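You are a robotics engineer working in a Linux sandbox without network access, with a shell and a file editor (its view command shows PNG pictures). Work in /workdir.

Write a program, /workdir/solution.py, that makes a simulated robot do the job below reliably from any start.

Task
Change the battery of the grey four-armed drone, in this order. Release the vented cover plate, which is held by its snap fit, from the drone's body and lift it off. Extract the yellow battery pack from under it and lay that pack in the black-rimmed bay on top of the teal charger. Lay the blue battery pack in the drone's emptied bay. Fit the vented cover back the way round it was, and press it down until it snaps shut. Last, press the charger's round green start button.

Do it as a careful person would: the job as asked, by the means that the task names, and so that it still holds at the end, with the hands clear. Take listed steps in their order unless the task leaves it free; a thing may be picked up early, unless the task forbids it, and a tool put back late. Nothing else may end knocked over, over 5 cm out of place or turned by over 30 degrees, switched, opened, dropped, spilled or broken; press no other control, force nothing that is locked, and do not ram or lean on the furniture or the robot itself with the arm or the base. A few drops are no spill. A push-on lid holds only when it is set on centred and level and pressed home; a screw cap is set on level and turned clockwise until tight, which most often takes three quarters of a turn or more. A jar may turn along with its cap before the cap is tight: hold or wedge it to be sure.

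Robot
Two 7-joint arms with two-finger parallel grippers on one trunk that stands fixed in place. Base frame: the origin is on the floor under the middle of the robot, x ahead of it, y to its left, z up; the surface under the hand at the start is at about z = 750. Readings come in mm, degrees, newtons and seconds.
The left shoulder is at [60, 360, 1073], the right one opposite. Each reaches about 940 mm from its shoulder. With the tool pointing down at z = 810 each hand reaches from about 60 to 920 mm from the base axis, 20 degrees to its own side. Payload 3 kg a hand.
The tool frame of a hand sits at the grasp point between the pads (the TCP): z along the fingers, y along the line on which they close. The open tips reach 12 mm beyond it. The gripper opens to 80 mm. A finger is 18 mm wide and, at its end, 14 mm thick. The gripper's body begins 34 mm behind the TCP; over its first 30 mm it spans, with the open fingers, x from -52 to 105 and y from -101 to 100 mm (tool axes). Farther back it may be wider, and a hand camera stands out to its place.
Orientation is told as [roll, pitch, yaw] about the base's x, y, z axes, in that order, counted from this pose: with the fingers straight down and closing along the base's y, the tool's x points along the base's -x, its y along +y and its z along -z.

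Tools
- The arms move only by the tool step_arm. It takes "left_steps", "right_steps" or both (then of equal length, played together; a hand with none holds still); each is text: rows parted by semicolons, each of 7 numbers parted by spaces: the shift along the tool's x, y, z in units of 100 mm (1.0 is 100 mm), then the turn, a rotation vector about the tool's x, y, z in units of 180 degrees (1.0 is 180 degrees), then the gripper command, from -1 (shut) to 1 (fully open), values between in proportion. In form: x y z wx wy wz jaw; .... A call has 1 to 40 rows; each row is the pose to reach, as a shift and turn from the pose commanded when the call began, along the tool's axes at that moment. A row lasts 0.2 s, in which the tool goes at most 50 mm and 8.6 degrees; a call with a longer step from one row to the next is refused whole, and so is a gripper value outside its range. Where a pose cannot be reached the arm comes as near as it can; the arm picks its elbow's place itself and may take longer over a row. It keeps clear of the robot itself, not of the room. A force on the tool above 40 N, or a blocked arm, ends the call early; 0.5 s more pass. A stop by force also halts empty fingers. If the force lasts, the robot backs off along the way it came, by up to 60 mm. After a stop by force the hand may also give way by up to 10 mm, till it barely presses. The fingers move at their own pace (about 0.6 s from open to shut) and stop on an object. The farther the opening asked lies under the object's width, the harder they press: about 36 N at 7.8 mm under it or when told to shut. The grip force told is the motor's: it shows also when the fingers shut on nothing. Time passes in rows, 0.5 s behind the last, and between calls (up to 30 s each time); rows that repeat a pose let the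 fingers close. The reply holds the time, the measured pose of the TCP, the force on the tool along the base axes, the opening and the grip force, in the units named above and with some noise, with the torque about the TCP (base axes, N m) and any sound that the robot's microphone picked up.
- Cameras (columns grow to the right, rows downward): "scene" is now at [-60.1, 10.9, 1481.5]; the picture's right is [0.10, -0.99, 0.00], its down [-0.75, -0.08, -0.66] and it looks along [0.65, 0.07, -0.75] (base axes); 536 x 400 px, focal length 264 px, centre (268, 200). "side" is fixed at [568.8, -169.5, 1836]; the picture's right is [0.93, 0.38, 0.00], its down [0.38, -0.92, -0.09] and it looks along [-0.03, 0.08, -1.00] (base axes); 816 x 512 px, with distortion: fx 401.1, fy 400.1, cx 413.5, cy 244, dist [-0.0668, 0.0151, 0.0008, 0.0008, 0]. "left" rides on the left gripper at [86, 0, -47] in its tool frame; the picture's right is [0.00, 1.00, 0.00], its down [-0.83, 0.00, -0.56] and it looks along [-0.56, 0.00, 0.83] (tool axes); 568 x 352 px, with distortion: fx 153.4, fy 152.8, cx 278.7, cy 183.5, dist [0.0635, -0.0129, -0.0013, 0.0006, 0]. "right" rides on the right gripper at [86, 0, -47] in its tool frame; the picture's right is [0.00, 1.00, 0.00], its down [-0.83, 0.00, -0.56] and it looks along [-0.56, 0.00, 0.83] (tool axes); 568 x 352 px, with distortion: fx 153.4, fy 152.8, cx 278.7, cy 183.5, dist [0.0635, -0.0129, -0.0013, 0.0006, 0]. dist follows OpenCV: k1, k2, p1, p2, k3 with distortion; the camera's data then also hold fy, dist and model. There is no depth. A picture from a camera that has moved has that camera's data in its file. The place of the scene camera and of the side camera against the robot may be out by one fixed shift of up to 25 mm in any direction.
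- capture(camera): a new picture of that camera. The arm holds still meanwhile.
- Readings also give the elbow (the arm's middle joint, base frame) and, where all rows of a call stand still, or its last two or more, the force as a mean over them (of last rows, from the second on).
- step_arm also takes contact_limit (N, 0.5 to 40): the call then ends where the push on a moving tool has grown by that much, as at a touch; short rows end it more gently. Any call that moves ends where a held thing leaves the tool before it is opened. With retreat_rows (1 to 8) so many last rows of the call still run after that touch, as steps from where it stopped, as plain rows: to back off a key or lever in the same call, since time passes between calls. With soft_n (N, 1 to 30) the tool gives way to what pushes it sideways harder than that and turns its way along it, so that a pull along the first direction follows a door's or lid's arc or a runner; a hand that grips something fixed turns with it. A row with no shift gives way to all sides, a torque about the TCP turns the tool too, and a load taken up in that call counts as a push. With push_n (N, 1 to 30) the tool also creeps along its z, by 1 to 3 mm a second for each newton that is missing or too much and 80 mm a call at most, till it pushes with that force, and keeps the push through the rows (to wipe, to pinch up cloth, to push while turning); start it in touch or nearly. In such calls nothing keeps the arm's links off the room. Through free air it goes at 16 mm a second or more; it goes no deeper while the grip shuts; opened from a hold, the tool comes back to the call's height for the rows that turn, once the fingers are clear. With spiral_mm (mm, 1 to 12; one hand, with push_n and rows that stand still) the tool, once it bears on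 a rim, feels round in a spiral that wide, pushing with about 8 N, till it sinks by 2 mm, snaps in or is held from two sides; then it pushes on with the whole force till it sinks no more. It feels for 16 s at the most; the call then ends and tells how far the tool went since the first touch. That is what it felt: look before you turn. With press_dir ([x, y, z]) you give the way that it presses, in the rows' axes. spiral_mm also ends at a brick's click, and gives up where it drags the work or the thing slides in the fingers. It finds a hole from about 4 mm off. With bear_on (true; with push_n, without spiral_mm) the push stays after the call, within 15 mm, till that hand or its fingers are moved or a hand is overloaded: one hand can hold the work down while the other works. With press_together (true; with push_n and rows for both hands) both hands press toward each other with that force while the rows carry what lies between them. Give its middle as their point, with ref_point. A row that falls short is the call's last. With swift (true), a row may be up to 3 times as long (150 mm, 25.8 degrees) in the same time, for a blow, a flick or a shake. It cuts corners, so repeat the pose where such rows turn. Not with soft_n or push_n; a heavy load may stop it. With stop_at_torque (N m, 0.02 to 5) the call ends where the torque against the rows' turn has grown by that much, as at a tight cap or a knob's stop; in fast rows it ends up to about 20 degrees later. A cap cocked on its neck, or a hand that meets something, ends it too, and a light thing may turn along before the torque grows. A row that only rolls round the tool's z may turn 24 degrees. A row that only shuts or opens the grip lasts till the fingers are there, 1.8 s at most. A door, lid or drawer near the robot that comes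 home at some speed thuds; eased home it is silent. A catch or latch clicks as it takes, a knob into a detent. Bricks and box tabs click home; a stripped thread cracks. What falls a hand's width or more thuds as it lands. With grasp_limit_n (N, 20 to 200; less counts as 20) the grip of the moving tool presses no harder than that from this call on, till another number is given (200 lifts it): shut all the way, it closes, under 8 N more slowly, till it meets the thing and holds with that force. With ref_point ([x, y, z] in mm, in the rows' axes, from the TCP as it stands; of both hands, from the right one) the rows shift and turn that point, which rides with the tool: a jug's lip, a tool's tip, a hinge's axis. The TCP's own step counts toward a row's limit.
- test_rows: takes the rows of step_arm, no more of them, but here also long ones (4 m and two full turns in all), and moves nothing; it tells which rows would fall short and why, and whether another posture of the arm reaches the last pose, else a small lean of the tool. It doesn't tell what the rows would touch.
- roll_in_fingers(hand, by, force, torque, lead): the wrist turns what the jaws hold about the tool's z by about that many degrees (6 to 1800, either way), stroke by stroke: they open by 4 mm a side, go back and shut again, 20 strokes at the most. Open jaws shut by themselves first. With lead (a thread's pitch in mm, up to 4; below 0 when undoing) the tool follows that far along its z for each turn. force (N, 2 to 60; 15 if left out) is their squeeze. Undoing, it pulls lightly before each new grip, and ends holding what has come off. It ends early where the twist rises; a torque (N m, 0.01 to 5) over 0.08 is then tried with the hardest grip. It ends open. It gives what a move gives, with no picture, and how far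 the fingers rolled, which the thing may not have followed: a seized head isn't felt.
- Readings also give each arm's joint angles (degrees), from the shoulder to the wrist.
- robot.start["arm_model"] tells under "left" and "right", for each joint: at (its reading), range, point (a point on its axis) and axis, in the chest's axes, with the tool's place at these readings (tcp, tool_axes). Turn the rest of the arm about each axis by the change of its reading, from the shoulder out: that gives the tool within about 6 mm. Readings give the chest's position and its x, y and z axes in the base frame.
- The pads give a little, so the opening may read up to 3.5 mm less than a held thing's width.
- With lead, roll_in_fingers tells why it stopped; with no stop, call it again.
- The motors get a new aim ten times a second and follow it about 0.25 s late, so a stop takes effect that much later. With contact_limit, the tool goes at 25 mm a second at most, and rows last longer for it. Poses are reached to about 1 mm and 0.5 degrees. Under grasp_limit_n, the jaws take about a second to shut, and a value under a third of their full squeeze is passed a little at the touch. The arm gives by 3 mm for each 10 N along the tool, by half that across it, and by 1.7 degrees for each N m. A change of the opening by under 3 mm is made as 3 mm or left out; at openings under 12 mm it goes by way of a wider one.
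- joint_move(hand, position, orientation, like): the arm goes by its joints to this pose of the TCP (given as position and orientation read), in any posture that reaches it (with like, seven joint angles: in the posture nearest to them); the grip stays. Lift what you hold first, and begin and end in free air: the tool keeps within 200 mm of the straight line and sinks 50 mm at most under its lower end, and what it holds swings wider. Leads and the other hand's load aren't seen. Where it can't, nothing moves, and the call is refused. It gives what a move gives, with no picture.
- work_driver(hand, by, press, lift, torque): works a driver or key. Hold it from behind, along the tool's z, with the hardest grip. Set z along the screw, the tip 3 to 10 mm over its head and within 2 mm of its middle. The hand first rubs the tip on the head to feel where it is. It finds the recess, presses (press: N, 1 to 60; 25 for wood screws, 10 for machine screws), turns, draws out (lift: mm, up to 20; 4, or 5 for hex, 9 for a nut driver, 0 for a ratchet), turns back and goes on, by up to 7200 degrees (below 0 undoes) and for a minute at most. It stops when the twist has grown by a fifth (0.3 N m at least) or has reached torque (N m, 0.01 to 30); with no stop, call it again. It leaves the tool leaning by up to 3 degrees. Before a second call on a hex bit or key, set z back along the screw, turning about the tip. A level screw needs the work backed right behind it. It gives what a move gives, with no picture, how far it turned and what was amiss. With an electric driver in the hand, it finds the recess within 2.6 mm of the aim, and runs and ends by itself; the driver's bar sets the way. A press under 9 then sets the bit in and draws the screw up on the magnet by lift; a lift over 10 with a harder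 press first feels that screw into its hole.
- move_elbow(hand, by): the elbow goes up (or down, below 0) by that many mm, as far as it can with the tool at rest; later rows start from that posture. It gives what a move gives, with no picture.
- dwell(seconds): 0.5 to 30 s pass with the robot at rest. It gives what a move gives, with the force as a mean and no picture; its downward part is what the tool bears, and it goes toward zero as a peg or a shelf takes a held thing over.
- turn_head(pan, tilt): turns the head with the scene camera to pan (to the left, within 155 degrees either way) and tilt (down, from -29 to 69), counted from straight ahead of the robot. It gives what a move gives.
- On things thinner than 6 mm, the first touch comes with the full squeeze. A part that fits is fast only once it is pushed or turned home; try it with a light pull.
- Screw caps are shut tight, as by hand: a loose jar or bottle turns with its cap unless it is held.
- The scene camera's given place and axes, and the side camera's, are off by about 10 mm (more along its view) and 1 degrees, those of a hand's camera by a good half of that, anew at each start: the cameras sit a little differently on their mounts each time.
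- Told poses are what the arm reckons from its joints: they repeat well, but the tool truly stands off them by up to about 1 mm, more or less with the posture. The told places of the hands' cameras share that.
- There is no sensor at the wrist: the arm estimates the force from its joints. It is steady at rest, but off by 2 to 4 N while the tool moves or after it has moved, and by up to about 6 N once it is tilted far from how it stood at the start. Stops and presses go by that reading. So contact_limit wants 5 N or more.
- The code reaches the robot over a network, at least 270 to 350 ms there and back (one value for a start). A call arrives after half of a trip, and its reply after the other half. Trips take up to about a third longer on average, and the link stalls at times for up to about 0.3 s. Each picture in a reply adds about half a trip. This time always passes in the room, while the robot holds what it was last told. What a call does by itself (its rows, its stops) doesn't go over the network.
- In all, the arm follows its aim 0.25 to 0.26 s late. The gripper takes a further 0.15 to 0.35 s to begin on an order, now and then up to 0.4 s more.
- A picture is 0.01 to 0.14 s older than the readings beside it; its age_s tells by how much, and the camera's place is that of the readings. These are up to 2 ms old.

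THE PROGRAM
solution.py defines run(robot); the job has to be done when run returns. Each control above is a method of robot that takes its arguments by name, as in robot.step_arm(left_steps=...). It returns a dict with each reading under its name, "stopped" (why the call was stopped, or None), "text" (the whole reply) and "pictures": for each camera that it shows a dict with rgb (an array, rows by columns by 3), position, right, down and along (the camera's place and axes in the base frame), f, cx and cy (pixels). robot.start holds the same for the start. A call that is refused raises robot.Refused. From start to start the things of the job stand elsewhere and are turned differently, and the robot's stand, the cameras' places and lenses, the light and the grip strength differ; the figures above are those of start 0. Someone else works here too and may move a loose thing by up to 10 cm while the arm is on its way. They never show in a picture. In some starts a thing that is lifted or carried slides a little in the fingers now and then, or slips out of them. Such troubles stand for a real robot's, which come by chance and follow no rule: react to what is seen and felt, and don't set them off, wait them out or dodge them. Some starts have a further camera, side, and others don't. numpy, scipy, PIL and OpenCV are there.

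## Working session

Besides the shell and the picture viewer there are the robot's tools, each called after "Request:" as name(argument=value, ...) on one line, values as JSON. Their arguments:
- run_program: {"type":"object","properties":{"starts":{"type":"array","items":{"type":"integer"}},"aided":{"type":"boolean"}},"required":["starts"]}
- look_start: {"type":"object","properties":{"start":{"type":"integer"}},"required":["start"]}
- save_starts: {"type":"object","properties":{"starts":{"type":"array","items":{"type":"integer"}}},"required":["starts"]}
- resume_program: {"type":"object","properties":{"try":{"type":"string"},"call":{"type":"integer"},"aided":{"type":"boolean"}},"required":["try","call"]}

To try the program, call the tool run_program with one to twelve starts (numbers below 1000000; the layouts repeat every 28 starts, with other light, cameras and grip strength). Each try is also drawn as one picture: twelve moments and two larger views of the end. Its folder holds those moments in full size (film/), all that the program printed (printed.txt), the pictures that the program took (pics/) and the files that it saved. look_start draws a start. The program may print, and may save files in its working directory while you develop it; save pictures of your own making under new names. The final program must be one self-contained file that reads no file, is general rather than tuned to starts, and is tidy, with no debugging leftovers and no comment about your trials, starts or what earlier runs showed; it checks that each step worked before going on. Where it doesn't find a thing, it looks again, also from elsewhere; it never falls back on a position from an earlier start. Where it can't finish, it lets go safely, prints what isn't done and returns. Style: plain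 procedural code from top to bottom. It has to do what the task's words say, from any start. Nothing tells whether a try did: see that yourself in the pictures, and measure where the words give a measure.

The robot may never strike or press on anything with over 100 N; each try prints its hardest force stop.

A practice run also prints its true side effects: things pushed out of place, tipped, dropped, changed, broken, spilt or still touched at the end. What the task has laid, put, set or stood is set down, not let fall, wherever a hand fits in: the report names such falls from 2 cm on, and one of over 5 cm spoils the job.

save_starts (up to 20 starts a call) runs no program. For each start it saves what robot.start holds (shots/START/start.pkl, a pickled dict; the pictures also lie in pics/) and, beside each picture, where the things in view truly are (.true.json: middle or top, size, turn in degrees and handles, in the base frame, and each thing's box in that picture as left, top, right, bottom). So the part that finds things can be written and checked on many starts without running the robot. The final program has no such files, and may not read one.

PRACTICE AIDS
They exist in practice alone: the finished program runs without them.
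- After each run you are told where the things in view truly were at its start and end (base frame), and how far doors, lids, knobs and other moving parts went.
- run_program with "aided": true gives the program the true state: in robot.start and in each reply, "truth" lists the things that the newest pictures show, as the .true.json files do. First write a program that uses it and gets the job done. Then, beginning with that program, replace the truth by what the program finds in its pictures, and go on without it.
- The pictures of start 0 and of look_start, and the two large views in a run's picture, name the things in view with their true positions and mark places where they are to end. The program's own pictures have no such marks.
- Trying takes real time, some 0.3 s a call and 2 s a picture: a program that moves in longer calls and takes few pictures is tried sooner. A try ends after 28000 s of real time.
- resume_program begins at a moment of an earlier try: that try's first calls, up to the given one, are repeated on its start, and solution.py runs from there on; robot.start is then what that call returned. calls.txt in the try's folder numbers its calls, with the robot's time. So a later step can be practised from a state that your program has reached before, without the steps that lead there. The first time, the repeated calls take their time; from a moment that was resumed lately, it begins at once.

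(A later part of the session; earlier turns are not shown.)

Request:
run_program(starts=[100,101,102,103,104,105,106,107,108,109,110,111])

```text
start 100: the program ran to its end; ended at 281 s after 177 calls; force stops 0; side effects: none; picture: runs/054_start100/film.png
truly, at the start (base frame, mm): drone frame middle [415.0, 187.0, 780.0], turned -90.0 degrees; yellow battery pack middle [415.0, 169.0, 790.0], turned -90.0 degrees; charger bay top [862.0, -344.0, 780.0], turned -90.0 degrees; blue battery pack middle [386.0, 17.0, 760.0], turned -43.0 degrees; drone battery bay top [415.0, 169.0, 753.0], turned -102.0 degrees; charger start button middle [796.0, -420.0, 782.0], slid to -0.0 (shut 0.0, open 2.0); space key middle [615.0, 167.0, 755.0], slid to -0.0 (shut 0.0, open 1.0); letter v key middle [632.0, 196.0, 756.0], slid to -0.0 (shut 0.0, open 1.0); letter c key middle [631.0, 214.0, 756.0], slid to -0.0 (shut 0.0, open 1.0); letter b key middle [632.0, 177.0, 756.0], slid to -0.0 (shut 0.0, open 1.0); left alt key middle [612.0, 236.0, 755.0], slid to -0.0 (shut 0.0, open 1.0); letter x key middle [630.0, 233.0, 756.0], slid to -0.0 (shut 0.0, open 1.0); letter n key middle [633.0, 159.0, 756.0], slid to -0.0 (shut 0.0, open 1.0); letter f key middle [649.0, 206.0, 757.0], slid to -0.0 (shut 0.0, open 1.0); letter g key middle [650.0, 187.0, 757.0], slid to -0.0 (shut 0.0, open 1.0); letter d key middle [648.0, 224.0, 757.0], slid to -0.0 (shut 0.0, open 1.0)
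truly, at the end (base frame, mm): drone frame middle [414.0, 185.0, 780.0], turned -89.0 degrees; yellow battery pack middle [863.0, -344.0, 790.0], turned -90.0 degrees; charger bay top [862.0, -344.0, 780.0], turned -90.0 degrees; blue battery pack middle [414.0, 168.0, 763.0], turned -101.0 degrees; charger start button middle [796.0, -420.0, 782.0], slid to -0.0 (shut 0.0, open 2.0); brushless motor middle [548.0, -332.0, 762.0], turned -70.0 degrees; brushless motor middle [562.0, -381.0, 762.0], turned -25.0 degrees; brushless motor middle [599.0, -334.0, 762.0], turned 60.0 degrees; brushless motor middle [581.0, -426.0, 762.0], turned -170.0 degrees; orange propeller middle [555.0, -475.0, 753.0], turned -62.0 degrees; steel parts dish middle [688.0, -400.0, 771.0], turned -90.0 degrees; insulating tape middle [682.0, -225.0, 759.0], turned -90.0 degrees; printed socket block middle [448.0, 515.0, 767.0], turned -90.0 degrees; spare drone shell middle [472.0, 489.0, 765.0], turned -90.0 degrees; red printed clip middle [480.0, 485.0, 763.0], turned -90.0 degrees; orange propeller middle [573.0, -523.0, 753.0], turned 13.0 degrees
truly, parts that move: charger start button slides from 0 (shut) to 2 (open) mm: -0 at the start, -0 to 1.2 on the way, -0 at the end; space key slides from 0 (shut) to 1 (open) mm: -0 at the start, -0 to -0 on the way, -0 at the end; letter v key slides from 0 (shut) to 1 (open) mm: -0 at the start, -0 to -0 on the way, -0 at the end; letter c key slides from 0 (shut) to 1 (open) mm: -0 at the start, -0 to -0 on the way, -0 at the end; letter b key slides from 0 (shut) to 1 (open) mm: -0 at the start, -0 to -0 on the way, -0 at the end; left alt key slides from 0 (shut) to 1 (open) mm: -0 at the start, -0 to -0 on the way, -0 at the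 end; letter x key slides from 0 (shut) to 1 (open) mm: -0 at the start, -0 to -0 on the way, -0 at the end; letter n key slides from 0 (shut) to 1 (open) mm: -0 at the start, -0 to -0 on the way, -0 at the end
The battery is changed and the charger started.

start 101: the program ran to its end; ended at 287 s after 183 calls; force stops 0; side effects: none; picture: runs/054_start101/film.png
truly, at the start (base frame, mm): drone frame middle [365.0, 187.0, 780.0], turned -90.0 degrees; yellow battery pack middle [365.0, 169.0, 790.0], turned -90.0 degrees; charger bay top [812.0, -344.0, 780.0], turned -90.0 degrees; blue battery pack middle [293.0, -195.0, 760.0], turned -27.0 degrees; drone battery bay top [365.0, 169.0, 753.0], turned -102.0 degrees; charger start button middle [746.0, -420.0, 782.0], slid to -0.0 (shut 0.0, open 2.0); letter f key middle [599.0, 206.0, 757.0], slid to -0.0 (shut 0.0, open 1.0); letter g key middle [600.0, 187.0, 757.0], slid to -0.0 (shut 0.0, open 1.0); letter v key middle [582.0, 196.0, 756.0], slid to -0.0 (shut 0.0, open 1.0); letter c key middle [581.0, 214.0, 756.0], slid to -0.0 (shut 0.0, open 1.0); letter r key middle [617.0, 211.0, 758.0], slid to -0.0 (shut 0.0, open 1.0); letter t key middle [618.0, 192.0, 758.0], slid to -0.0 (shut 0.0, open 1.0); letter d key middle [598.0, 224.0, 757.0], slid to -0.0 (shut 0.0, open 1.0); letter b key middle [582.0, 177.0, 756.0], slid to -0.0 (shut 0.0, open 1.0); letter h key middle [601.0, 169.0, 757.0], slid to -0.0 (shut 0.0, open 1.0); letter e key middle [616.0, 229.0, 758.0], slid to -0.0 (shut 0.0, open 1.0)
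truly, at the end (base frame, mm): drone frame middle [364.0, 187.0, 780.0], turned -89.0 degrees; yellow battery pack middle [812.0, -343.0, 790.0], turned -90.0 degrees; charger bay top [812.0, -344.0, 780.0], turned -90.0 degrees; blue battery pack middle [364.0, 170.0, 763.0], turned -101.0 degrees; drone battery bay top [364.0, 170.0, 753.0], turned -101.0 degrees; charger start button middle [746.0, -420.0, 782.0], slid to -0.0 (shut 0.0, open 2.0); brushless motor middle [498.0, -332.0, 762.0], turned -70.0 degrees; brushless motor middle [512.0, -381.0, 762.0], turned -25.0 degrees; brushless motor middle [549.0, -334.0, 762.0], turned 60.0 degrees; brushless motor middle [531.0, -426.0, 762.0], turned -170.0 degrees; orange propeller middle [505.0, -475.0, 753.0], turned -62.0 degrees; steel parts dish middle [638.0, -400.0, 771.0], turned -90.0 degrees; insulating tape middle [632.0, -225.0, 759.0], turned -90.0 degrees; red printed clip middle [430.0, 485.0, 763.0], turned -90.0 degrees; spare drone shell middle [422.0, 489.0, 765.0], turned -90.0 degrees; grey printed clip middle [414.0, 503.0, 762.0], turned -90.0 degrees
truly, parts that move: charger start button slides from 0 (shut) to 2 (open) mm: -0 at the start, -0 to 1.2 on the way, -0 at the end; letter f key slides from 0 (shut) to 1 (open) mm: -0 at the start, -0 to -0 on the way, -0 at the end; letter g key slides from 0 (shut) to 1 (open) mm: -0 at the start, -0 to -0 on the way, -0 at the end; letter v key slides from 0 (shut) to 1 (open) mm: -0 at the start, -0 to -0 on the way, -0 at the end; letter c key slides from 0 (shut) to 1 (open) mm: -0 at the start, -0 to -0 on the way, -0 at the end; letter r key slides from 0 (shut) to 1 (open) mm: -0 at the start, -0 to -0 on the way, -0 at the end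; letter t key slides from 0 (shut) to 1 (open) mm: -0 at the start, -0 to -0 on the way, -0 at the end; letter d key slides from 0 (shut) to 1 (open) mm: -0 at the start, -0 to -0 on the way, -0 at the end
The battery is changed and the charger started.

start 102: the program ran to its end; ended at 301 s after 187 calls; force stops 0; side effects: none; picture: runs/054_start102/film.png
truly, at the start (base frame, mm): drone frame middle [365.0, 187.0, 780.0], turned -90.0 degrees; yellow battery pack middle [365.0, 169.0, 790.0], turned -90.0 degrees; charger bay top [812.0, -344.0, 780.0], turned -90.0 degrees; blue battery pack middle [300.0, -201.0, 760.0], turned -48.0 degrees; charger start button middle [746.0, -420.0, 782.0], slid to -0.0 (shut 0.0, open 2.0); letter b key middle [582.0, 177.0, 756.0], slid to -0.0 (shut 0.0, open 1.0); letter n key middle [583.0, 159.0, 756.0], slid to -0.0 (shut 0.0, open 1.0); space key middle [565.0, 167.0, 755.0], slid to -0.0 (shut 0.0, open 1.0); letter v key middle [582.0, 196.0, 756.0], slid to -0.0 (shut 0.0, open 1.0); letter h key middle [601.0, 169.0, 757.0], slid to -0.0 (shut 0.0, open 1.0); letter g key middle [600.0, 187.0, 757.0], slid to -0.0 (shut 0.0, open 1.0); letter j key middle [601.0, 150.0, 757.0], slid to -0.0 (shut 0.0, open 1.0); letter f key middle [599.0, 206.0, 757.0], slid to -0.0 (shut 0.0, open 1.0); letter m key middle [584.0, 140.0, 756.0], slid to -0.0 (shut 0.0, open 1.0); letter y key middle [618.0, 174.0, 758.0], slid to -0.0 (shut 0.0, open 1.0); letter c key middle [581.0, 214.0, 756.0], slid to -0.0 (shut 0.0, open 1.0)
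truly, at the end (base frame, mm): drone frame middle [364.0, 185.0, 780.0], turned -90.0 degrees; yellow battery pack middle [812.0, -344.0, 790.0], turned -90.0 degrees; charger bay top [812.0, -344.0, 780.0], turned -90.0 degrees; blue battery pack middle [363.0, 168.0, 763.0], turned -102.0 degrees; charger start button middle [746.0, -420.0, 782.0], slid to -0.0 (shut 0.0, open 2.0); brushless motor middle [498.0, -332.0, 762.0], turned -70.0 degrees; brushless motor middle [512.0, -381.0, 762.0], turned -25.0 degrees; brushless motor middle [549.0, -334.0, 762.0], turned 60.0 degrees; brushless motor middle [531.0, -426.0, 762.0], turned -170.0 degrees; orange propeller middle [505.0, -475.0, 753.0], turned -62.0 degrees; steel parts dish middle [638.0, -400.0, 771.0], turned -90.0 degrees; insulating tape middle [632.0, -225.0, 759.0], turned -90.0 degrees; red printed clip middle [430.0, 485.0, 763.0], turned -90.0 degrees; spare drone shell middle [422.0, 489.0, 765.0], turned -90.0 degrees; grey printed clip middle [414.0, 503.0, 762.0], turned -90.0 degrees; printed socket block middle [398.0, 515.0, 767.0], turned -90.0 degrees
truly, parts that move: charger start button slides from 0 (shut) to 2 (open) mm: -0 at the start, -0 to 1.4 on the way, -0 at the end; letter b key slides from 0 (shut) to 1 (open) mm: -0 at the start, -0 to -0 on the way, -0 at the end; letter n key slides from 0 (shut) to 1 (open) mm: -0 at the start, -0 to -0 on the way, -0 at the end; space key slides from 0 (shut) to 1 (open) mm: -0 at the start, -0 to -0 on the way, -0 at the end; letter v key slides from 0 (shut) to 1 (open) mm: -0 at the start, -0 to -0 on the way, -0 at the end; letter h key slides from 0 (shut) to 1 (open) mm: -0 at the start, -0 to -0 on the way, -0 at the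 end; letter g key slides from 0 (shut) to 1 (open) mm: -0 at the start, -0 to -0 on the way, -0 at the end; letter j key slides from 0 (shut) to 1 (open) mm: -0 at the start, -0 to -0 on the way, -0 at the end
The battery is changed and the charger started.

start 103: the program ran to its end; ended at 285 s after 178 calls; force stops 0; side effects: none; picture: runs/054_start103/film.png
truly, at the start (base frame, mm): drone frame middle [365.0, 137.0, 780.0], turned -90.0 degrees; yellow battery pack middle [365.0, 119.0, 790.0], turned -90.0 degrees; charger bay top [812.0, -394.0, 780.0], turned -90.0 degrees; blue battery pack middle [419.0, -343.0, 760.0], turned -172.0 degrees; charger start button middle [746.0, -470.0, 782.0], slid to -0.0 (shut 0.0, open 2.0); computer power button middle [785.0, -29.0, 897.0], slid to -0.0 (shut 0.0, open 2.0); desktop computer middle [823.0, 38.0, 1091.0], turned -88.0 degrees; earbud case lid middle [755.0, 10.0, 815.0], turned to -0.0 degrees (shut 0.0, open 110.0); earbud case middle [755.0, -12.0, 815.0], turned -88.0 degrees; monitor riser middle [803.0, 37.0, 819.0], turned -88.0 degrees; gift card middle [769.0, -102.0, 822.0], turned 5.0 degrees; f ten key middle [661.0, 33.0, 760.0], slid to -0.0 (shut 0.0, open 1.0); f nine key middle [660.0, 52.0, 760.0], slid to -0.0 (shut 0.0, open 1.0); f eleven key middle [662.0, 15.0, 760.0], slid to -0.0 (shut 0.0, open 1.0); flight controller box middle [788.0, -91.0, 813.0], turned -88.0 degrees; rainbow paint tube middle [729.0, -117.0, 813.0], turned -100.0 degrees
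truly, at the end (base frame, mm): drone frame middle [363.0, 137.0, 780.0], turned -90.0 degrees; yellow battery pack middle [813.0, -394.0, 790.0], turned -90.0 degrees; charger bay top [812.0, -394.0, 780.0], turned -90.0 degrees; blue battery pack middle [362.0, 119.0, 763.0], turned -102.0 degrees; drone battery bay top [363.0, 120.0, 753.0], turned -102.0 degrees; charger start button middle [746.0, -470.0, 782.0], slid to -0.0 (shut 0.0, open 2.0); brushless motor middle [498.0, -382.0, 762.0], turned -70.0 degrees; brushless motor middle [512.0, -431.0, 762.0], turned -25.0 degrees; brushless motor middle [549.0, -384.0, 762.0], turned 60.0 degrees; brushless motor middle [531.0, -476.0, 762.0], turned -170.0 degrees; orange propeller middle [505.0, -525.0, 753.0], turned -62.0 degrees; steel parts dish middle [638.0, -450.0, 771.0], turned -90.0 degrees; insulating tape middle [632.0, -275.0, 759.0], turned -90.0 degrees; printed socket block middle [398.0, 465.0, 767.0], turned -90.0 degrees; red printed clip middle [430.0, 435.0, 763.0], turned -90.0 degrees; spare drone shell middle [421.0, 440.0, 765.0], turned -90.0 degrees
truly, parts that move: charger start button slides from 0 (shut) to 2 (open) mm: -0 at the start, -0 to 1.3 on the way, -0 at the end; computer power button slides from 0 (shut) to 2 (open) mm: -0 at the start, -0 to -0 on the way, -0 at the end; earbud case lid turns from 0 (shut) to 110 (open) degrees: -0 at the start, -0 to -0 on the way, -0 at the end; f ten key slides from 0 (shut) to 1 (open) mm: -0 at the start, -0 to -0 on the way, -0 at the end; f nine key slides from 0 (shut) to 1 (open) mm: -0 at the start, -0 to -0 on the way, -0 at the end; f eleven key slides from 0 (shut) to 1 (open) mm: -0 at the start, -0 to -0 on the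 way, -0 at the end; space key slides from 0 (shut) to 1 (open) mm: -0 at the start, -0 to -0 on the way, -0 at the end; left alt key slides from 0 (shut) to 1 (open) mm: -0 at the start, -0 to -0 on the way, -0 at the end
The battery is changed and the charger started.

start 104: the program ran to its end; ended at 876 s after 251 calls; force stops 0; side effects: pack was dropped, not set down; blue battery pack was let fall 5 cm into its place; picture: runs/054_start104/film.png
truly, at the start (base frame, mm): drone frame middle [365.0, 137.0, 780.0], turned -90.0 degrees; yellow battery pack middle [365.0, 119.0, 790.0], turned -90.0 degrees; charger bay top [812.0, -394.0, 780.0], turned -90.0 degrees; blue battery pack middle [367.0, -95.0, 760.0], turned 122.0 degrees; drone battery bay top [365.0, 119.0, 753.0], turned -102.0 degrees; charger start button middle [746.0, -470.0, 782.0], slid to -0.0 (shut 0.0, open 2.0); vented cover middle [369.0, 121.0, 796.0], turned -90.0 degrees; right alt key middle [567.0, 48.0, 755.0], slid to -0.0 (shut 0.0, open 1.0); menu key middle [568.0, 23.0, 755.0], slid to -0.0 (shut 0.0, open 1.0); space key middle [565.0, 117.0, 755.0], slid to -0.0 (shut 0.0, open 1.0); comma key middle [584.0, 72.0, 756.0], slid to -0.0 (shut 0.0, open 1.0); dot key middle [585.0, 54.0, 756.0], slid to -0.0 (shut 0.0, open 1.0); letter m key middle [584.0, 91.0, 756.0], slid to -0.0 (shut 0.0, open 1.0); slash key middle [586.0, 35.0, 756.0], slid to -0.0 (shut 0.0, open 1.0); letter n key middle [583.0, 109.0, 756.0], slid to -0.0 (shut 0.0, open 1.0); right control key middle [569.0, -2.0, 755.0], slid to -0.0 (shut 0.0, open 1.0)
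truly, at the end (base frame, mm): drone frame middle [365.0, 137.0, 780.0], turned -88.0 degrees; yellow battery pack middle [812.0, -394.0, 790.0], turned -90.0 degrees; charger bay top [812.0, -394.0, 780.0], turned -90.0 degrees; blue battery pack middle [386.0, -83.0, 763.0], turned 122.0 degrees; drone battery bay top [365.0, 119.0, 753.0], turned -100.0 degrees; charger start button middle [746.0, -470.0, 782.0], slid to -0.0 (shut 0.0, open 2.0); vented cover middle [387.0, 348.0, 758.0], turned -85.0 degrees; spare drone shell middle [422.0, 440.0, 765.0], turned -89.0 degrees; nylon belt pouch middle [526.0, 386.0, 766.0], turned -56.0 degrees; plastic spatula middle [278.0, 472.0, 761.0], turned 91.0 degrees; small screwdriver middle [365.0, 476.0, 754.0], turned -103.0 degrees; right arrow key middle [572.0, -69.0, 755.0], slid to -0.0 (shut 0.0, open 1.0); down arrow key middle [571.0, -50.0, 755.0], slid to -0.0 (shut 0.0, open 1.0); keypad zero key middle [573.0, -103.0, 755.0], slid to -0.0 (shut 0.0, open 1.0); pouch flap middle [568.0, 322.0, 769.0], turned to -0.0 degrees (shut 93.0, open 0.0); left arrow key middle [570.0, -32.0, 755.0], slid to -0.0 (shut 0.0, open 1.0)
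truly, parts that move: charger start button slides from 0 (shut) to 2 (open) mm: -0 at the start, -0 to -0 on the way, -0 at the end; right alt key slides from 0 (shut) to 1 (open) mm: -0 at the start, -0 to -0 on the way, -0 at the end; menu key slides from 0 (shut) to 1 (open) mm: -0 at the start, -0 to -0 on the way, -0 at the end; space key slides from 0 (shut) to 1 (open) mm: -0 at the start, -0 to -0 on the way, -0 at the end; comma key slides from 0 (shut) to 1 (open) mm: -0 at the start, -0 to -0 on the way, -0 at the end; dot key slides from 0 (shut) to 1 (open) mm: -0 at the start, -0 to -0 on the way, -0 at the end; letter m key slides from 0 (shut) to 1 (open) mm: -0 at the start, -0 to -0 on the way, -0 at the end; slash key slides from 0 (shut) to 1 (open) mm: -0 at the start, -0 to -0 on the way, -0 at the end
Trying to lay the yellow pack in the charger: the yellow pack slipped out of the fingers.
Trying to lay the yellow pack in the charger: the yellow pack slipped out of the fingers.
Trying to lay the blue pack in the drone: the blue pack slipped out of the fingers.
Trying to lay the blue pack in the drone: the blue pack isn't where it was a moment ago.
Trying to lay the blue pack in the drone: the blue pack isn't where it was a moment ago.
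Trying to lay the blue pack in the drone: the blue pack isn't where it was a moment ago.
Trying to lay the blue pack in the drone: the blue pack isn't where it was a moment ago.
Trying to lay the blue pack in the drone: the blue pack isn't where it was a moment ago.
Trying to lay the blue pack in the drone: the blue pack isn't where it was a moment ago.
Trying to lay the blue pack in the drone: the blue pack isn't where it was a moment ago.
Not done: lay the blue pack in the drone; snap the cover back on; press the start button; draw the hand back.

start 105: the program ran to its end; ended at 291 s after 189 calls; force stops 0; side effects: none; picture: runs/054_start105/film.png
truly, at the start (base frame, mm): drone frame middle [365.0, 187.0, 780.0], turned -90.0 degrees; yellow battery pack middle [365.0, 169.0, 790.0], turned -90.0 degrees; charger bay top [812.0, -344.0, 780.0], turned -90.0 degrees; blue battery pack middle [342.0, -260.0, 760.0], turned -178.0 degrees; drone battery bay top [365.0, 169.0, 753.0], turned -102.0 degrees; charger start button middle [746.0, -420.0, 782.0], slid to -0.0 (shut 0.0, open 2.0); brushless motor middle [549.0, -334.0, 762.0], turned 60.0 degrees; brushless motor middle [498.0, -332.0, 762.0], turned -70.0 degrees; right alt key middle [567.0, 98.0, 755.0], slid to -0.0 (shut 0.0, open 1.0); insulating tape middle [632.0, -225.0, 759.0], turned -90.0 degrees; comma key middle [584.0, 122.0, 756.0], slid to -0.0 (shut 0.0, open 1.0); dot key middle [585.0, 104.0, 756.0], slid to -0.0 (shut 0.0, open 1.0); letter m key middle [584.0, 140.0, 756.0], slid to -0.0 (shut 0.0, open 1.0); brushless motor middle [512.0, -381.0, 762.0], turned -25.0 degrees; menu key middle [568.0, 73.0, 755.0], slid to -0.0 (shut 0.0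, open 1.0); slash key middle [586.0, 85.0, 756.0], slid to -0.0 (shut 0.0, open 1.0)
truly, at the end (base frame, mm): drone frame middle [363.0, 187.0, 780.0], turned -89.0 degrees; yellow battery pack middle [812.0, -344.0, 790.0], turned -90.0 degrees; charger bay top [812.0, -344.0, 780.0], turned -90.0 degrees; blue battery pack middle [362.0, 171.0, 763.0], turned -100.0 degrees; charger start button middle [746.0, -420.0, 782.0], slid to -0.0 (shut 0.0, open 2.0); brushless motor middle [498.0, -332.0, 762.0], turned -70.0 degrees; brushless motor middle [512.0, -381.0, 762.0], turned -25.0 degrees; brushless motor middle [549.0, -334.0, 762.0], turned 60.0 degrees; brushless motor middle [531.0, -426.0, 762.0], turned -170.0 degrees; orange propeller middle [505.0, -475.0, 753.0], turned -62.0 degrees; steel parts dish middle [638.0, -400.0, 771.0], turned -90.0 degrees; insulating tape middle [632.0, -225.0, 759.0], turned -90.0 degrees; red printed clip middle [430.0, 485.0, 763.0], turned -90.0 degrees; spare drone shell middle [422.0, 489.0, 765.0], turned -90.0 degrees; printed socket block middle [398.0, 515.0, 767.0], turned -90.0 degrees; orange propeller middle [523.0, -523.0, 753.0], turned 13.0 degrees
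truly, parts that move: charger start button slides from 0 (shut) to 2 (open) mm: -0 at the start, -0 to 1.4 on the way, -0 at the end; right alt key slides from 0 (shut) to 1 (open) mm: -0 at the start, -0 to -0 on the way, -0 at the end; comma key slides from 0 (shut) to 1 (open) mm: -0 at the start, -0 to -0 on the way, -0 at the end; dot key slides from 0 (shut) to 1 (open) mm: -0 at the start, -0 to -0 on the way, -0 at the end; letter m key slides from 0 (shut) to 1 (open) mm: -0 at the start, -0 to -0 on the way, -0 at the end; menu key slides from 0 (shut) to 1 (open) mm: -0 at the start, -0 to -0 on the way, -0 at the end; slash key slides from 0 (shut) to 1 (open) mm: -0 at the start, -0 to -0 on the way, -0 at the end; pouch flap turns from 93 (shut) to 0 (open) degrees: -0 at the start, -0 to -0 on the way, -0 at the end
The battery is changed and the charger started.

start 106: the program ran to its end; ended at 318 s after 187 calls; force stops 0; side effects: none; picture: runs/054_start106/film.png
truly, at the start (base frame, mm): drone frame middle [415.0, 187.0, 780.0], turned -90.0 degrees; yellow battery pack middle [415.0, 169.0, 790.0], turned -90.0 degrees; charger bay top [862.0, -344.0, 780.0], turned -90.0 degrees; blue battery pack middle [394.0, -300.0, 760.0], turned -46.0 degrees; drone battery bay top [415.0, 169.0, 753.0], turned -102.0 degrees; charger start button middle [796.0, -420.0, 782.0], slid to -0.0 (shut 0.0, open 2.0); brushless motor middle [548.0, -332.0, 762.0], turned -70.0 degrees; brushless motor middle [562.0, -381.0, 762.0], turned -25.0 degrees; brushless motor middle [599.0, -334.0, 762.0], turned 60.0 degrees; brushless motor middle [581.0, -426.0, 762.0], turned -170.0 degrees; vented cover middle [419.0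, 171.0, 796.0], turned -90.0 degrees; orange propeller middle [555.0, -475.0, 753.0], turned -62.0 degrees; insulating tape middle [682.0, -225.0, 759.0], turned -90.0 degrees; right alt key middle [617.0, 98.0, 755.0], slid to -0.0 (shut 0.0, open 1.0); space key middle [615.0, 167.0, 755.0], slid to -0.0 (shut 0.0, open 1.0); menu key middle [618.0, 73.0, 755.0], slid to -0.0 (shut 0.0, open 1.0)
truly, at the end (base frame, mm): drone frame middle [415.0, 187.0, 780.0], turned -90.0 degrees; yellow battery pack middle [862.0, -346.0, 790.0], turned -90.0 degrees; charger bay top [862.0, -344.0, 780.0], turned -90.0 degrees; blue battery pack middle [414.0, 169.0, 763.0], turned -103.0 degrees; charger start button middle [796.0, -420.0, 782.0], slid to -0.0 (shut 0.0, open 2.0); brushless motor middle [548.0, -332.0, 762.0], turned -70.0 degrees; brushless motor middle [562.0, -381.0, 762.0], turned -25.0 degrees; brushless motor middle [599.0, -334.0, 762.0], turned 60.0 degrees; brushless motor middle [581.0, -426.0, 762.0], turned -170.0 degrees; orange propeller middle [555.0, -475.0, 753.0], turned -62.0 degrees; steel parts dish middle [688.0, -400.0, 771.0], turned -90.0 degrees; insulating tape middle [682.0, -225.0, 759.0], turned -90.0 degrees; printed socket block middle [448.0, 515.0, 767.0], turned -90.0 degrees; spare drone shell middle [471.0, 490.0, 765.0], turned -90.0 degrees; red printed clip middle [480.0, 485.0, 763.0], turned -90.0 degrees; orange propeller middle [573.0, -523.0, 753.0], turned 13.0 degrees
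truly, parts that move: charger start button slides from 0 (shut) to 2 (open) mm: -0 at the start, -0 to 1.4 on the way, -0 at the end; right alt key slides from 0 (shut) to 1 (open) mm: -0 at the start, -0 to -0 on the way, -0 at the end; space key slides from 0 (shut) to 1 (open) mm: -0 at the start, -0 to -0 on the way, -0 at the end; menu key slides from 0 (shut) to 1 (open) mm: -0 at the start, -0 to -0 on the way, -0 at the end; left alt key slides from 0 (shut) to 1 (open) mm: -0 at the start, -0 to -0 on the way, -0 at the end; function key slides from 0 (shut) to 1 (open) mm: -0 at the start, -0 to -0 on the way, -0 at the end; letter v key slides from 0 (shut) to 1 (open) mm: -0 at the start, -0 to -0 on the way, -0 at the end; letter b key slides from 0 (shut) to 1 (open) mm: -0 at the start, -0 to -0 on the way, -0 at the end
Trying to lay the blue pack in the drone: the blue pack isn't where it was a moment ago.
The battery is changed and the charger started.

start 107: the program ran to its end; ended at 343 s after 219 calls; force stops 0; side effects: none; picture: runs/054_start107/film.png
truly, at the start (base frame, mm): drone frame middle [415.0, 137.0, 780.0], turned -90.0 degrees; yellow battery pack middle [415.0, 119.0, 790.0], turned -90.0 degrees; charger bay top [862.0, -394.0, 780.0], turned -90.0 degrees; blue battery pack middle [354.0, -370.0, 760.0], turned 125.0 degrees; drone battery bay top [415.0, 119.0, 753.0], turned -102.0 degrees; charger start button middle [796.0, -470.0, 782.0], slid to -0.0 (shut 0.0, open 2.0); desktop computer middle [873.0, 38.0, 1091.0], turned -88.0 degrees; computer power button middle [835.0, -29.0, 897.0], slid to -0.0 (shut 0.0, open 2.0); earbud case lid middle [805.0, 10.0, 815.0], turned to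 -0.0 degrees (shut 0.0, open 110.0); seven key middle [687.0, 116.0, 759.0], slid to -0.0 (shut 0.0, open 1.0); eight key middle [687.0, 97.0, 759.0], slid to -0.0 (shut 0.0, open 1.0); f six key middle [708.0, 115.0, 760.0], slid to -0.0 (shut 0.0, open 1.0); letter u key middle [669.0, 106.0, 758.0], slid to -0.0 (shut 0.0, open 1.0); f seven key middle [709.0, 96.0, 760.0], slid to -0.0 (shut 0.0, open 1.0); six key middle [686.0, 134.0, 759.0], slid to -0.0 (shut 0.0, open 1.0); letter y key middle [668.0, 124.0, 758.0], slid to -0.0 (shut 0.0, open 1.0)
truly, at the end (base frame, mm): drone frame middle [414.0, 136.0, 780.0], turned -89.0 degrees; yellow battery pack middle [862.0, -395.0, 790.0], turned -90.0 degrees; charger bay top [862.0, -394.0, 780.0], turned -90.0 degrees; blue battery pack middle [414.0, 120.0, 763.0], turned -102.0 degrees; charger start button middle [796.0, -470.0, 782.0], slid to -0.0 (shut 0.0, open 2.0); brushless motor middle [548.0, -382.0, 762.0], turned -70.0 degrees; brushless motor middle [562.0, -431.0, 762.0], turned -25.0 degrees; brushless motor middle [599.0, -384.0, 762.0], turned 60.0 degrees; brushless motor middle [581.0, -476.0, 762.0], turned -170.0 degrees; orange propeller middle [555.0, -525.0, 753.0], turned -62.0 degrees; steel parts dish middle [688.0, -450.0, 771.0], turned -90.0 degrees; insulating tape middle [682.0, -275.0, 759.0], turned -90.0 degrees; printed socket block middle [448.0, 465.0, 767.0], turned -90.0 degrees; red printed clip middle [480.0, 435.0, 763.0], turned -90.0 degrees; spare drone shell middle [471.0, 440.0, 765.0], turned -90.0 degrees; orange propeller middle [573.0, -573.0, 753.0], turned 13.0 degrees
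truly, parts that move: charger start button slides from 0 (shut) to 2 (open) mm: -0 at the start, -0 to 1.3 on the way, -0 at the end; computer power button slides from 0 (shut) to 2 (open) mm: -0 at the start, -0 to -0 on the way, -0 at the end; earbud case lid turns from 0 (shut) to 110 (open) degrees: -0 at the start, -0 to -0 on the way, -0 at the end; seven key slides from 0 (shut) to 1 (open) mm: -0 at the start, -0 to -0 on the way, -0 at the end; eight key slides from 0 (shut) to 1 (open) mm: -0 at the start, -0 to -0 on the way, -0 at the end; f six key slides from 0 (shut) to 1 (open) mm: -0 at the start, -0 to -0 on the way, -0 at the end; letter u key slides from 0 (shut) to 1 (open) mm: -0 at the start, -0 to -0 on the way, -0 at the end; f seven key slides from 0 (shut) to 1 (open) mm: -0 at the start, -0 to -0 on the way, -0 at the end
Trying to release the cover and lift it off: the cover slipped out of the fingers.
Trying to lay the blue pack in the drone: the blue pack slipped out of the fingers.
The battery is changed and the charger started.

start 108: the program ran to its end; ended at 289 s after 194 calls; force stops 0; side effects: none; picture: runs/054_start108/film.png
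truly, at the start (base frame, mm): drone frame middle [365.0, 187.0, 780.0], turned -90.0 degrees; yellow battery pack middle [365.0, 169.0, 790.0], turned -90.0 degrees; charger bay top [812.0, -344.0, 780.0], turned -90.0 degrees; blue battery pack middle [408.0, -126.0, 760.0], turned -99.0 degrees; drone battery bay top [365.0, 169.0, 753.0], turned -102.0 degrees; charger start button middle [746.0, -420.0, 782.0], slid to -0.0 (shut 0.0, open 2.0); letter g key middle [600.0, 187.0, 757.0], slid to -0.0 (shut 0.0, open 1.0); letter v key middle [582.0, 196.0, 756.0], slid to -0.0 (shut 0.0, open 1.0); letter f key middle [599.0, 206.0, 757.0], slid to -0.0 (shut 0.0, open 1.0); letter b key middle [582.0, 177.0, 756.0], slid to -0.0 (shut 0.0, open 1.0); letter h key middle [601.0, 169.0, 757.0], slid to -0.0 (shut 0.0, open 1.0); letter t key middle [618.0, 193.0, 758.0], slid to -0.0 (shut 0.0, open 1.0); letter y key middle [618.0, 174.0, 758.0], slid to -0.0 (shut 0.0, open 1.0); letter r key middle [617.0, 211.0, 758.0], slid to -0.0 (shut 0.0, open 1.0); letter c key middle [581.0, 214.0, 756.0], slid to -0.0 (shut 0.0, open 1.0); letter n key middle [583.0, 159.0, 756.0], slid to -0.0 (shut 0.0, open 1.0)
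truly, at the end (base frame, mm): drone frame middle [364.0, 184.0, 780.0], turned -89.0 degrees; yellow battery pack middle [811.0, -344.0, 790.0], turned -90.0 degrees; charger bay top [812.0, -344.0, 780.0], turned -90.0 degrees; blue battery pack middle [365.0, 167.0, 763.0], turned -101.0 degrees; charger start button middle [746.0, -420.0, 782.0], slid to -0.0 (shut 0.0, open 2.0); brushless motor middle [498.0, -332.0, 762.0], turned -70.0 degrees; brushless motor middle [512.0, -381.0, 762.0], turned -25.0 degrees; brushless motor middle [549.0, -334.0, 762.0], turned 60.0 degrees; brushless motor middle [531.0, -426.0, 762.0], turned -170.0 degrees; orange propeller middle [505.0, -475.0, 753.0], turned -62.0 degrees; steel parts dish middle [638.0, -400.0, 771.0], turned -90.0 degrees; insulating tape middle [632.0, -225.0, 759.0], turned -90.0 degrees; spare drone shell middle [421.0, 490.0, 765.0], turned -90.0 degrees; orange propeller middle [523.0, -523.0, 753.0], turned 13.0 degrees; nylon belt pouch middle [526.0, 436.0, 766.0], turned -56.0 degrees; wireless mouse middle [614.0, -143.0, 765.0], turned -87.0 degrees
truly, parts that move: charger start button slides from 0 (shut) to 2 (open) mm: -0 at the start, -0 to 1.6 on the way, -0 at the end; letter g key slides from 0 (shut) to 1 (open) mm: -0 at the start, -0 to -0 on the way, -0 at the end; letter v key slides from 0 (shut) to 1 (open) mm: -0 at the start, -0 to -0 on the way, -0 at the end; letter f key slides from 0 (shut) to 1 (open) mm: -0 at the start, -0 to -0 on the way, -0 at the end; letter b key slides from 0 (shut) to 1 (open) mm: -0 at the start, -0 to -0 on the way, -0 at the end; letter h key slides from 0 (shut) to 1 (open) mm: -0 at the start, -0 to -0 on the way, -0 at the end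; letter t key slides from 0 (shut) to 1 (open) mm: -0 at the start, -0 to -0 on the way, -0 at the end; letter y key slides from 0 (shut) to 1 (open) mm: -0 at the start, -0 to -0 on the way, -0 at the end
The battery is changed and the charger started.

start 109: the program ran to its end; ended at 261 s after 164 calls; force stops 0; side effects: none; picture: runs/054_start109/film.png
truly, at the start (base frame, mm): drone frame middle [365.0, 187.0, 780.0], turned -90.0 degrees; yellow battery pack middle [365.0, 169.0, 790.0], turned -90.0 degrees; charger bay top [812.0, -344.0, 780.0], turned -90.0 degrees; blue battery pack middle [446.0, -208.0, 760.0], turned -126.0 degrees; drone battery bay top [365.0, 169.0, 753.0], turned -102.0 degrees; charger start button middle [746.0, -420.0, 782.0], slid to -0.0 (shut 0.0, open 2.0); brushless motor middle [549.0, -334.0, 762.0], turned 60.0 degrees; brushless motor middle [498.0, -332.0, 762.0], turned -70.0 degrees; brushless motor middle [512.0, -381.0, 762.0], turned -25.0 degrees; desktop computer middle [823.0, 88.0, 1091.0], turned -88.0 degrees; space key middle [565.0, 167.0, 755.0], slid to -0.0 (shut 0.0, open 1.0); brushless motor middle [531.0, -426.0, 762.0], turned -170.0 degrees; letter m key middle [584.0, 141.0, 756.0], slid to -0.0 (shut 0.0, open 1.0); letter n key middle [583.0, 159.0, 756.0], slid to -0.0 (shut 0.0, open 1.0); comma key middle [584.0, 122.0, 756.0], slid to -0.0 (shut 0.0, open 1.0); letter b key middle [582.0, 177.0, 756.0], slid to -0.0 (shut 0.0, open 1.0)
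truly, at the end (base frame, mm): drone frame middle [364.0, 187.0, 780.0], turned -89.0 degrees; yellow battery pack middle [811.0, -344.0, 790.0], turned -90.0 degrees; charger bay top [812.0, -344.0, 780.0], turned -90.0 degrees; blue battery pack middle [364.0, 170.0, 763.0], turned -102.0 degrees; drone battery bay top [364.0, 169.0, 753.0], turned -102.0 degrees; charger start button middle [746.0, -420.0, 782.0], slid to -0.0 (shut 0.0, open 2.0); brushless motor middle [498.0, -332.0, 762.0], turned -70.0 degrees; brushless motor middle [512.0, -381.0, 762.0], turned -25.0 degrees; brushless motor middle [549.0, -334.0, 762.0], turned 60.0 degrees; brushless motor middle [531.0, -426.0, 762.0], turned -170.0 degrees; orange propeller middle [505.0, -475.0, 753.0], turned -62.0 degrees; steel parts dish middle [638.0, -400.0, 771.0], turned -90.0 degrees; insulating tape middle [632.0, -225.0, 759.0], turned -90.0 degrees; red printed clip middle [430.0, 485.0, 763.0], turned -90.0 degrees; spare drone shell middle [421.0, 490.0, 765.0], turned -90.0 degrees; grey printed clip middle [414.0, 503.0, 762.0], turned -90.0 degrees
truly, parts that move: charger start button slides from 0 (shut) to 2 (open) mm: -0 at the start, -0 to 1.4 on the way, -0 at the end; space key slides from 0 (shut) to 1 (open) mm: -0 at the start, -0 to -0 on the way, -0 at the end; letter m key slides from 0 (shut) to 1 (open) mm: -0 at the start, -0 to -0 on the way, -0 at the end; letter n key slides from 0 (shut) to 1 (open) mm: -0 at the start, -0 to -0 on the way, -0 at the end; comma key slides from 0 (shut) to 1 (open) mm: -0 at the start, -0 to -0 on the way, -0 at the end; letter b key slides from 0 (shut) to 1 (open) mm: -0 at the start, -0 to -0 on the way, -0 at the end; pouch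 flap turns from 93 (shut) to 0 (open) degrees: -0 at the start, -0 to -0 on the way, -0 at the end; left alt key slides from 0 (shut) to 1 (open) mm: -0 at the start, -0 to -0 on the way, -0 at the end
The battery is changed and the charger started.

start 110: the program ran to its end; ended at 260 s after 167 calls; force stops 0; side effects: none; picture: runs/054_start110/film.png
truly, at the start (base frame, mm): drone frame middle [415.0, 187.0, 780.0], turned -90.0 degrees; yellow battery pack middle [415.0, 169.0, 790.0], turned -90.0 degrees; charger bay top [862.0, -344.0, 780.0], turned -90.0 degrees; blue battery pack middle [381.0, -210.0, 760.0], turned 68.0 degrees; drone battery bay top [415.0, 169.0, 753.0], turned -102.0 degrees; charger start button middle [796.0, -420.0, 782.0], slid to -0.0 (shut 0.0, open 2.0); vented cover middle [419.0, 170.0, 796.0], turned -90.0 degrees; right alt key middle [617.0, 98.0, 755.0], slid to -0.0 (shut 0.0, open 1.0); menu key middle [618.0, 73.0, 755.0], slid to -0.0 (shut 0.0, open 1.0); dot key middle [635.0, 104.0, 756.0], slid to -0.0 (shut 0.0, open 1.0); comma key middle [634.0, 122.0, 756.0], slid to -0.0 (shut 0.0, open 1.0); space key middle [615.0, 167.0, 755.0], slid to -0.0 (shut 0.0, open 1.0); slash key middle [636.0, 85.0, 756.0], slid to -0.0 (shut 0.0, open 1.0); letter m key middle [634.0, 140.0, 756.0], slid to -0.0 (shut 0.0, open 1.0); right control key middle [619.0, 48.0, 755.0], slid to -0.0 (shut 0.0, open 1.0); letter n key middle [633.0, 159.0, 756.0], slid to -0.0 (shut 0.0, open 1.0)
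truly, at the end (base frame, mm): drone frame middle [414.0, 187.0, 780.0], turned -90.0 degrees; yellow battery pack middle [861.0, -343.0, 790.0], turned -90.0 degrees; charger bay top [862.0, -344.0, 780.0], turned -90.0 degrees; blue battery pack middle [414.0, 168.0, 763.0], turned -102.0 degrees; drone battery bay top [414.0, 169.0, 753.0], turned -102.0 degrees; charger start button middle [796.0, -420.0, 782.0], slid to -0.0 (shut 0.0, open 2.0); brushless motor middle [548.0, -332.0, 762.0], turned -70.0 degrees; brushless motor middle [562.0, -381.0, 762.0], turned -25.0 degrees; brushless motor middle [599.0, -334.0, 762.0], turned 60.0 degrees; brushless motor middle [581.0, -426.0, 762.0], turned -170.0 degrees; orange propeller middle [555.0, -475.0, 753.0], turned -62.0 degrees; steel parts dish middle [688.0, -400.0, 771.0], turned -90.0 degrees; insulating tape middle [682.0, -225.0, 759.0], turned -90.0 degrees; printed socket block middle [448.0, 515.0, 767.0], turned -90.0 degrees; spare drone shell middle [472.0, 489.0, 765.0], turned -90.0 degrees; red printed clip middle [480.0, 485.0, 763.0], turned -90.0 degrees
truly, parts that move: charger start button slides from 0 (shut) to 2 (open) mm: -0 at the start, -0 to 1.4 on the way, -0 at the end; right alt key slides from 0 (shut) to 1 (open) mm: -0 at the start, -0 to -0 on the way, -0 at the end; menu key slides from 0 (shut) to 1 (open) mm: -0 at the start, -0 to -0 on the way, -0 at the end; dot key slides from 0 (shut) to 1 (open) mm: -0 at the start, -0 to -0 on the way, -0 at the end; comma key slides from 0 (shut) to 1 (open) mm: -0 at the start, -0 to -0 on the way, -0 at the end; space key slides from 0 (shut) to 1 (open) mm: -0 at the start, -0 to -0 on the way, -0 at the end; slash key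 slides from 0 (shut) to 1 (open) mm: -0 at the start, -0 to -0 on the way, -0 at the end; letter m key slides from 0 (shut) to 1 (open) mm: -0 at the start, -0 to -0 on the way, -0 at the end
The battery is changed and the charger started.

start 111: the program ran to its end; ended at 366 s after 212 calls; force stops 0; side effects: none; picture: runs/054_start111/film.png
truly, at the start (base frame, mm): drone frame middle [365.0, 187.0, 780.0], turned -90.0 degrees; yellow battery pack middle [365.0, 169.0, 790.0], turned -90.0 degrees; charger bay top [812.0, -344.0, 780.0], turned -90.0 degrees; blue battery pack middle [450.0, -182.0, 760.0], turned 70.0 degrees; drone battery bay top [365.0, 169.0, 753.0], turned -102.0 degrees; charger start button middle [746.0, -420.0, 782.0], slid to -0.0 (shut 0.0, open 2.0); lid middle [729.0, 343.0, 848.0], turned -115.0 degrees; desktop computer middle [823.0, 87.0, 1091.0], turned -88.0 degrees; pocket notebook middle [749.0, 309.0, 821.0], turned -88.0 degrees; computer power button middle [785.0, 21.0, 897.0], slid to -0.0 (shut 0.0, open 2.0); f four key middle [656.0, 209.0, 760.0], slid to -0.0 (shut 0.0, open 1.0); f five key middle [657.0, 183.0, 760.0], slid to -0.0 (shut 0.0, open 1.0); five key middle [635.0, 202.0, 759.0], slid to -0.0 (shut 0.0, open 1.0); f three key middle [656.0, 227.0, 760.0], slid to -0.0 (shut 0.0, open 1.0); six key middle [636.0, 184.0, 759.0], slid to -0.0 (shut 0.0, open 1.0); f six key middle [658.0, 164.0, 760.0], slid to -0.0 (shut 0.0, open 1.0)
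truly, at the end (base frame, mm): drone frame middle [369.0, 187.0, 780.0], turned -88.0 degrees; yellow battery pack middle [812.0, -343.0, 790.0], turned -90.0 degrees; charger bay top [812.0, -344.0, 780.0], turned -90.0 degrees; blue battery pack middle [368.0, 169.0, 763.0], turned -101.0 degrees; drone battery bay top [370.0, 169.0, 753.0], turned -100.0 degrees; charger start button middle [746.0, -420.0, 782.0], slid to -0.0 (shut 0.0, open 2.0); brushless motor middle [498.0, -332.0, 762.0], turned -70.0 degrees; brushless motor middle [512.0, -381.0, 762.0], turned -25.0 degrees; brushless motor middle [549.0, -334.0, 762.0], turned 60.0 degrees; brushless motor middle [531.0, -426.0, 762.0], turned -170.0 degrees; orange propeller middle [505.0, -475.0, 753.0], turned -62.0 degrees; steel parts dish middle [638.0, -400.0, 771.0], turned -90.0 degrees; insulating tape middle [632.0, -225.0, 759.0], turned -90.0 degrees; red printed clip middle [430.0, 485.0, 763.0], turned -90.0 degrees; spare drone shell middle [422.0, 489.0, 765.0], turned -90.0 degrees; printed socket block middle [398.0, 515.0, 767.0], turned -90.0 degrees
truly, parts that move: charger start button slides from 0 (shut) to 2 (open) mm: -0 at the start, -0 to 1.4 on the way, -0 at the end; computer power button slides from 0 (shut) to 2 (open) mm: -0 at the start, -0 to -0 on the way, -0 at the end; f four key slides from 0 (shut) to 1 (open) mm: -0 at the start, -0 to -0 on the way, -0 at the end; f five key slides from 0 (shut) to 1 (open) mm: -0 at the start, -0 to -0 on the way, -0 at the end; five key slides from 0 (shut) to 1 (open) mm: -0 at the start, -0 to -0 on the way, -0 at the end; f three key slides from 0 (shut) to 1 (open) mm: -0 at the start, -0 to -0 on the way, -0 at the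 end; six key slides from 0 (shut) to 1 (open) mm: -0 at the start, -0 to -0 on the way, -0 at the end; f six key slides from 0 (shut) to 1 (open) mm: -0 at the start, -0 to -0 on the way, -0 at the end
Trying to lay the blue pack in the drone: the blue pack doesn't lie in the bay.
Trying to snap the cover back on: the cover slipped out of the fingers.
The battery is changed and the charger started.
```

```bash
cd /workdir; cmp solution.py dev/final_a.py && echo same; ls runs/054_start104 ; ls runs/054_start104/pics | grep -v json | tr '\n' ' '; echo; sed -n '120,175p' runs/054_start104/calls.txt | cut -c1-150
```

```text
same
calls.txt
film
film.png
pics
printed.txt
solution.py
000_left.png 000_right.png 000_scene.png 000_side.png 003_scene.png 005_scene.png 009_right.png 013_right.png 017_right.png 021_right.png 027_left.png 031_left.png 035_left.png 039_left.png 043_left.png 075_right.png 077_right.png 087_right.png 091_right.png 093_right.png 105_right.png 108_right.png 111_right.png 122_right.png 124_right.png 133_right.png 138_scene.png 141_right.png 143_right.png 152_right.png 156_right.png 160_right.png 164_right.png 168_right.png 171_right.png 177_right.png 181_right.png 184_right.png 188_right.png 191_right.png 194_right.png 199_right.png 203_right.png 206_right.png 210_right.png 212_right.png 218_right.png 221_right.png 225_right.png 228_right.png 232_right.png 234_right.png 240_right.png 243_right.png 247_right.png 250_right.png 254_right.png 256_right.png 262_right.png 265_right.png 269_right.png 272_right.png 274_right.png 280_right.png 283_right.png 288_right.png 292_right.png 294_right.png 
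120 204.8 s step_arm
121 206.8 s step_arm
122 208.8 s step_arm
123 211.0 s step_arm
124 213.1 s step_arm
125 213.4 s test_rows
126 213.7 s capture
127 228.7 s test_rows
128 229.9 s step_arm
129 230.2 s capture
130 244.8 s test_rows
131 245.9 s step_arm
132 246.2 s capture
133 261.2 s test_rows
134 262.7 s step_arm
135 263.1 s capture
136 277.0 s test_rows
137 278.1 s step_arm
138 278.4 s capture
139 295.0 s step_arm
140 295.4 s capture
141 311.8 s step_arm
142 313.0 s step_arm
143 313.3 s test_rows
144 314.4 s step_arm
145 314.8 s capture
146 330.1 s test_rows
147 331.1 s step_arm
148 331.5 s capture
149 346.1 s test_rows
150 347.1 s step_arm
151 347.4 s capture
152 361.0 s test_rows
153 363.2 s step_arm
154 363.5 s capture
155 377.6 s test_rows
156 378.6 s step_arm
157 379.0 s capture
158 392.9 s step_arm
159 393.3 s capture
160 407.9 s step_arm
161 409.9 s step_arm
162 410.2 s test_rows
163 411.3 s step_arm
164 411.6 s capture
165 427.1 s test_rows
166 428.2 s step_arm
167 428.5 s capture
168 443.0 s test_rows
169 445.1 s step_arm
170 445.5 s capture
171 460.0 s test_rows
172 461.8 s step_arm
173 462.1 s capture
174 477.1 s step_arm
175 477.4 s capture
```

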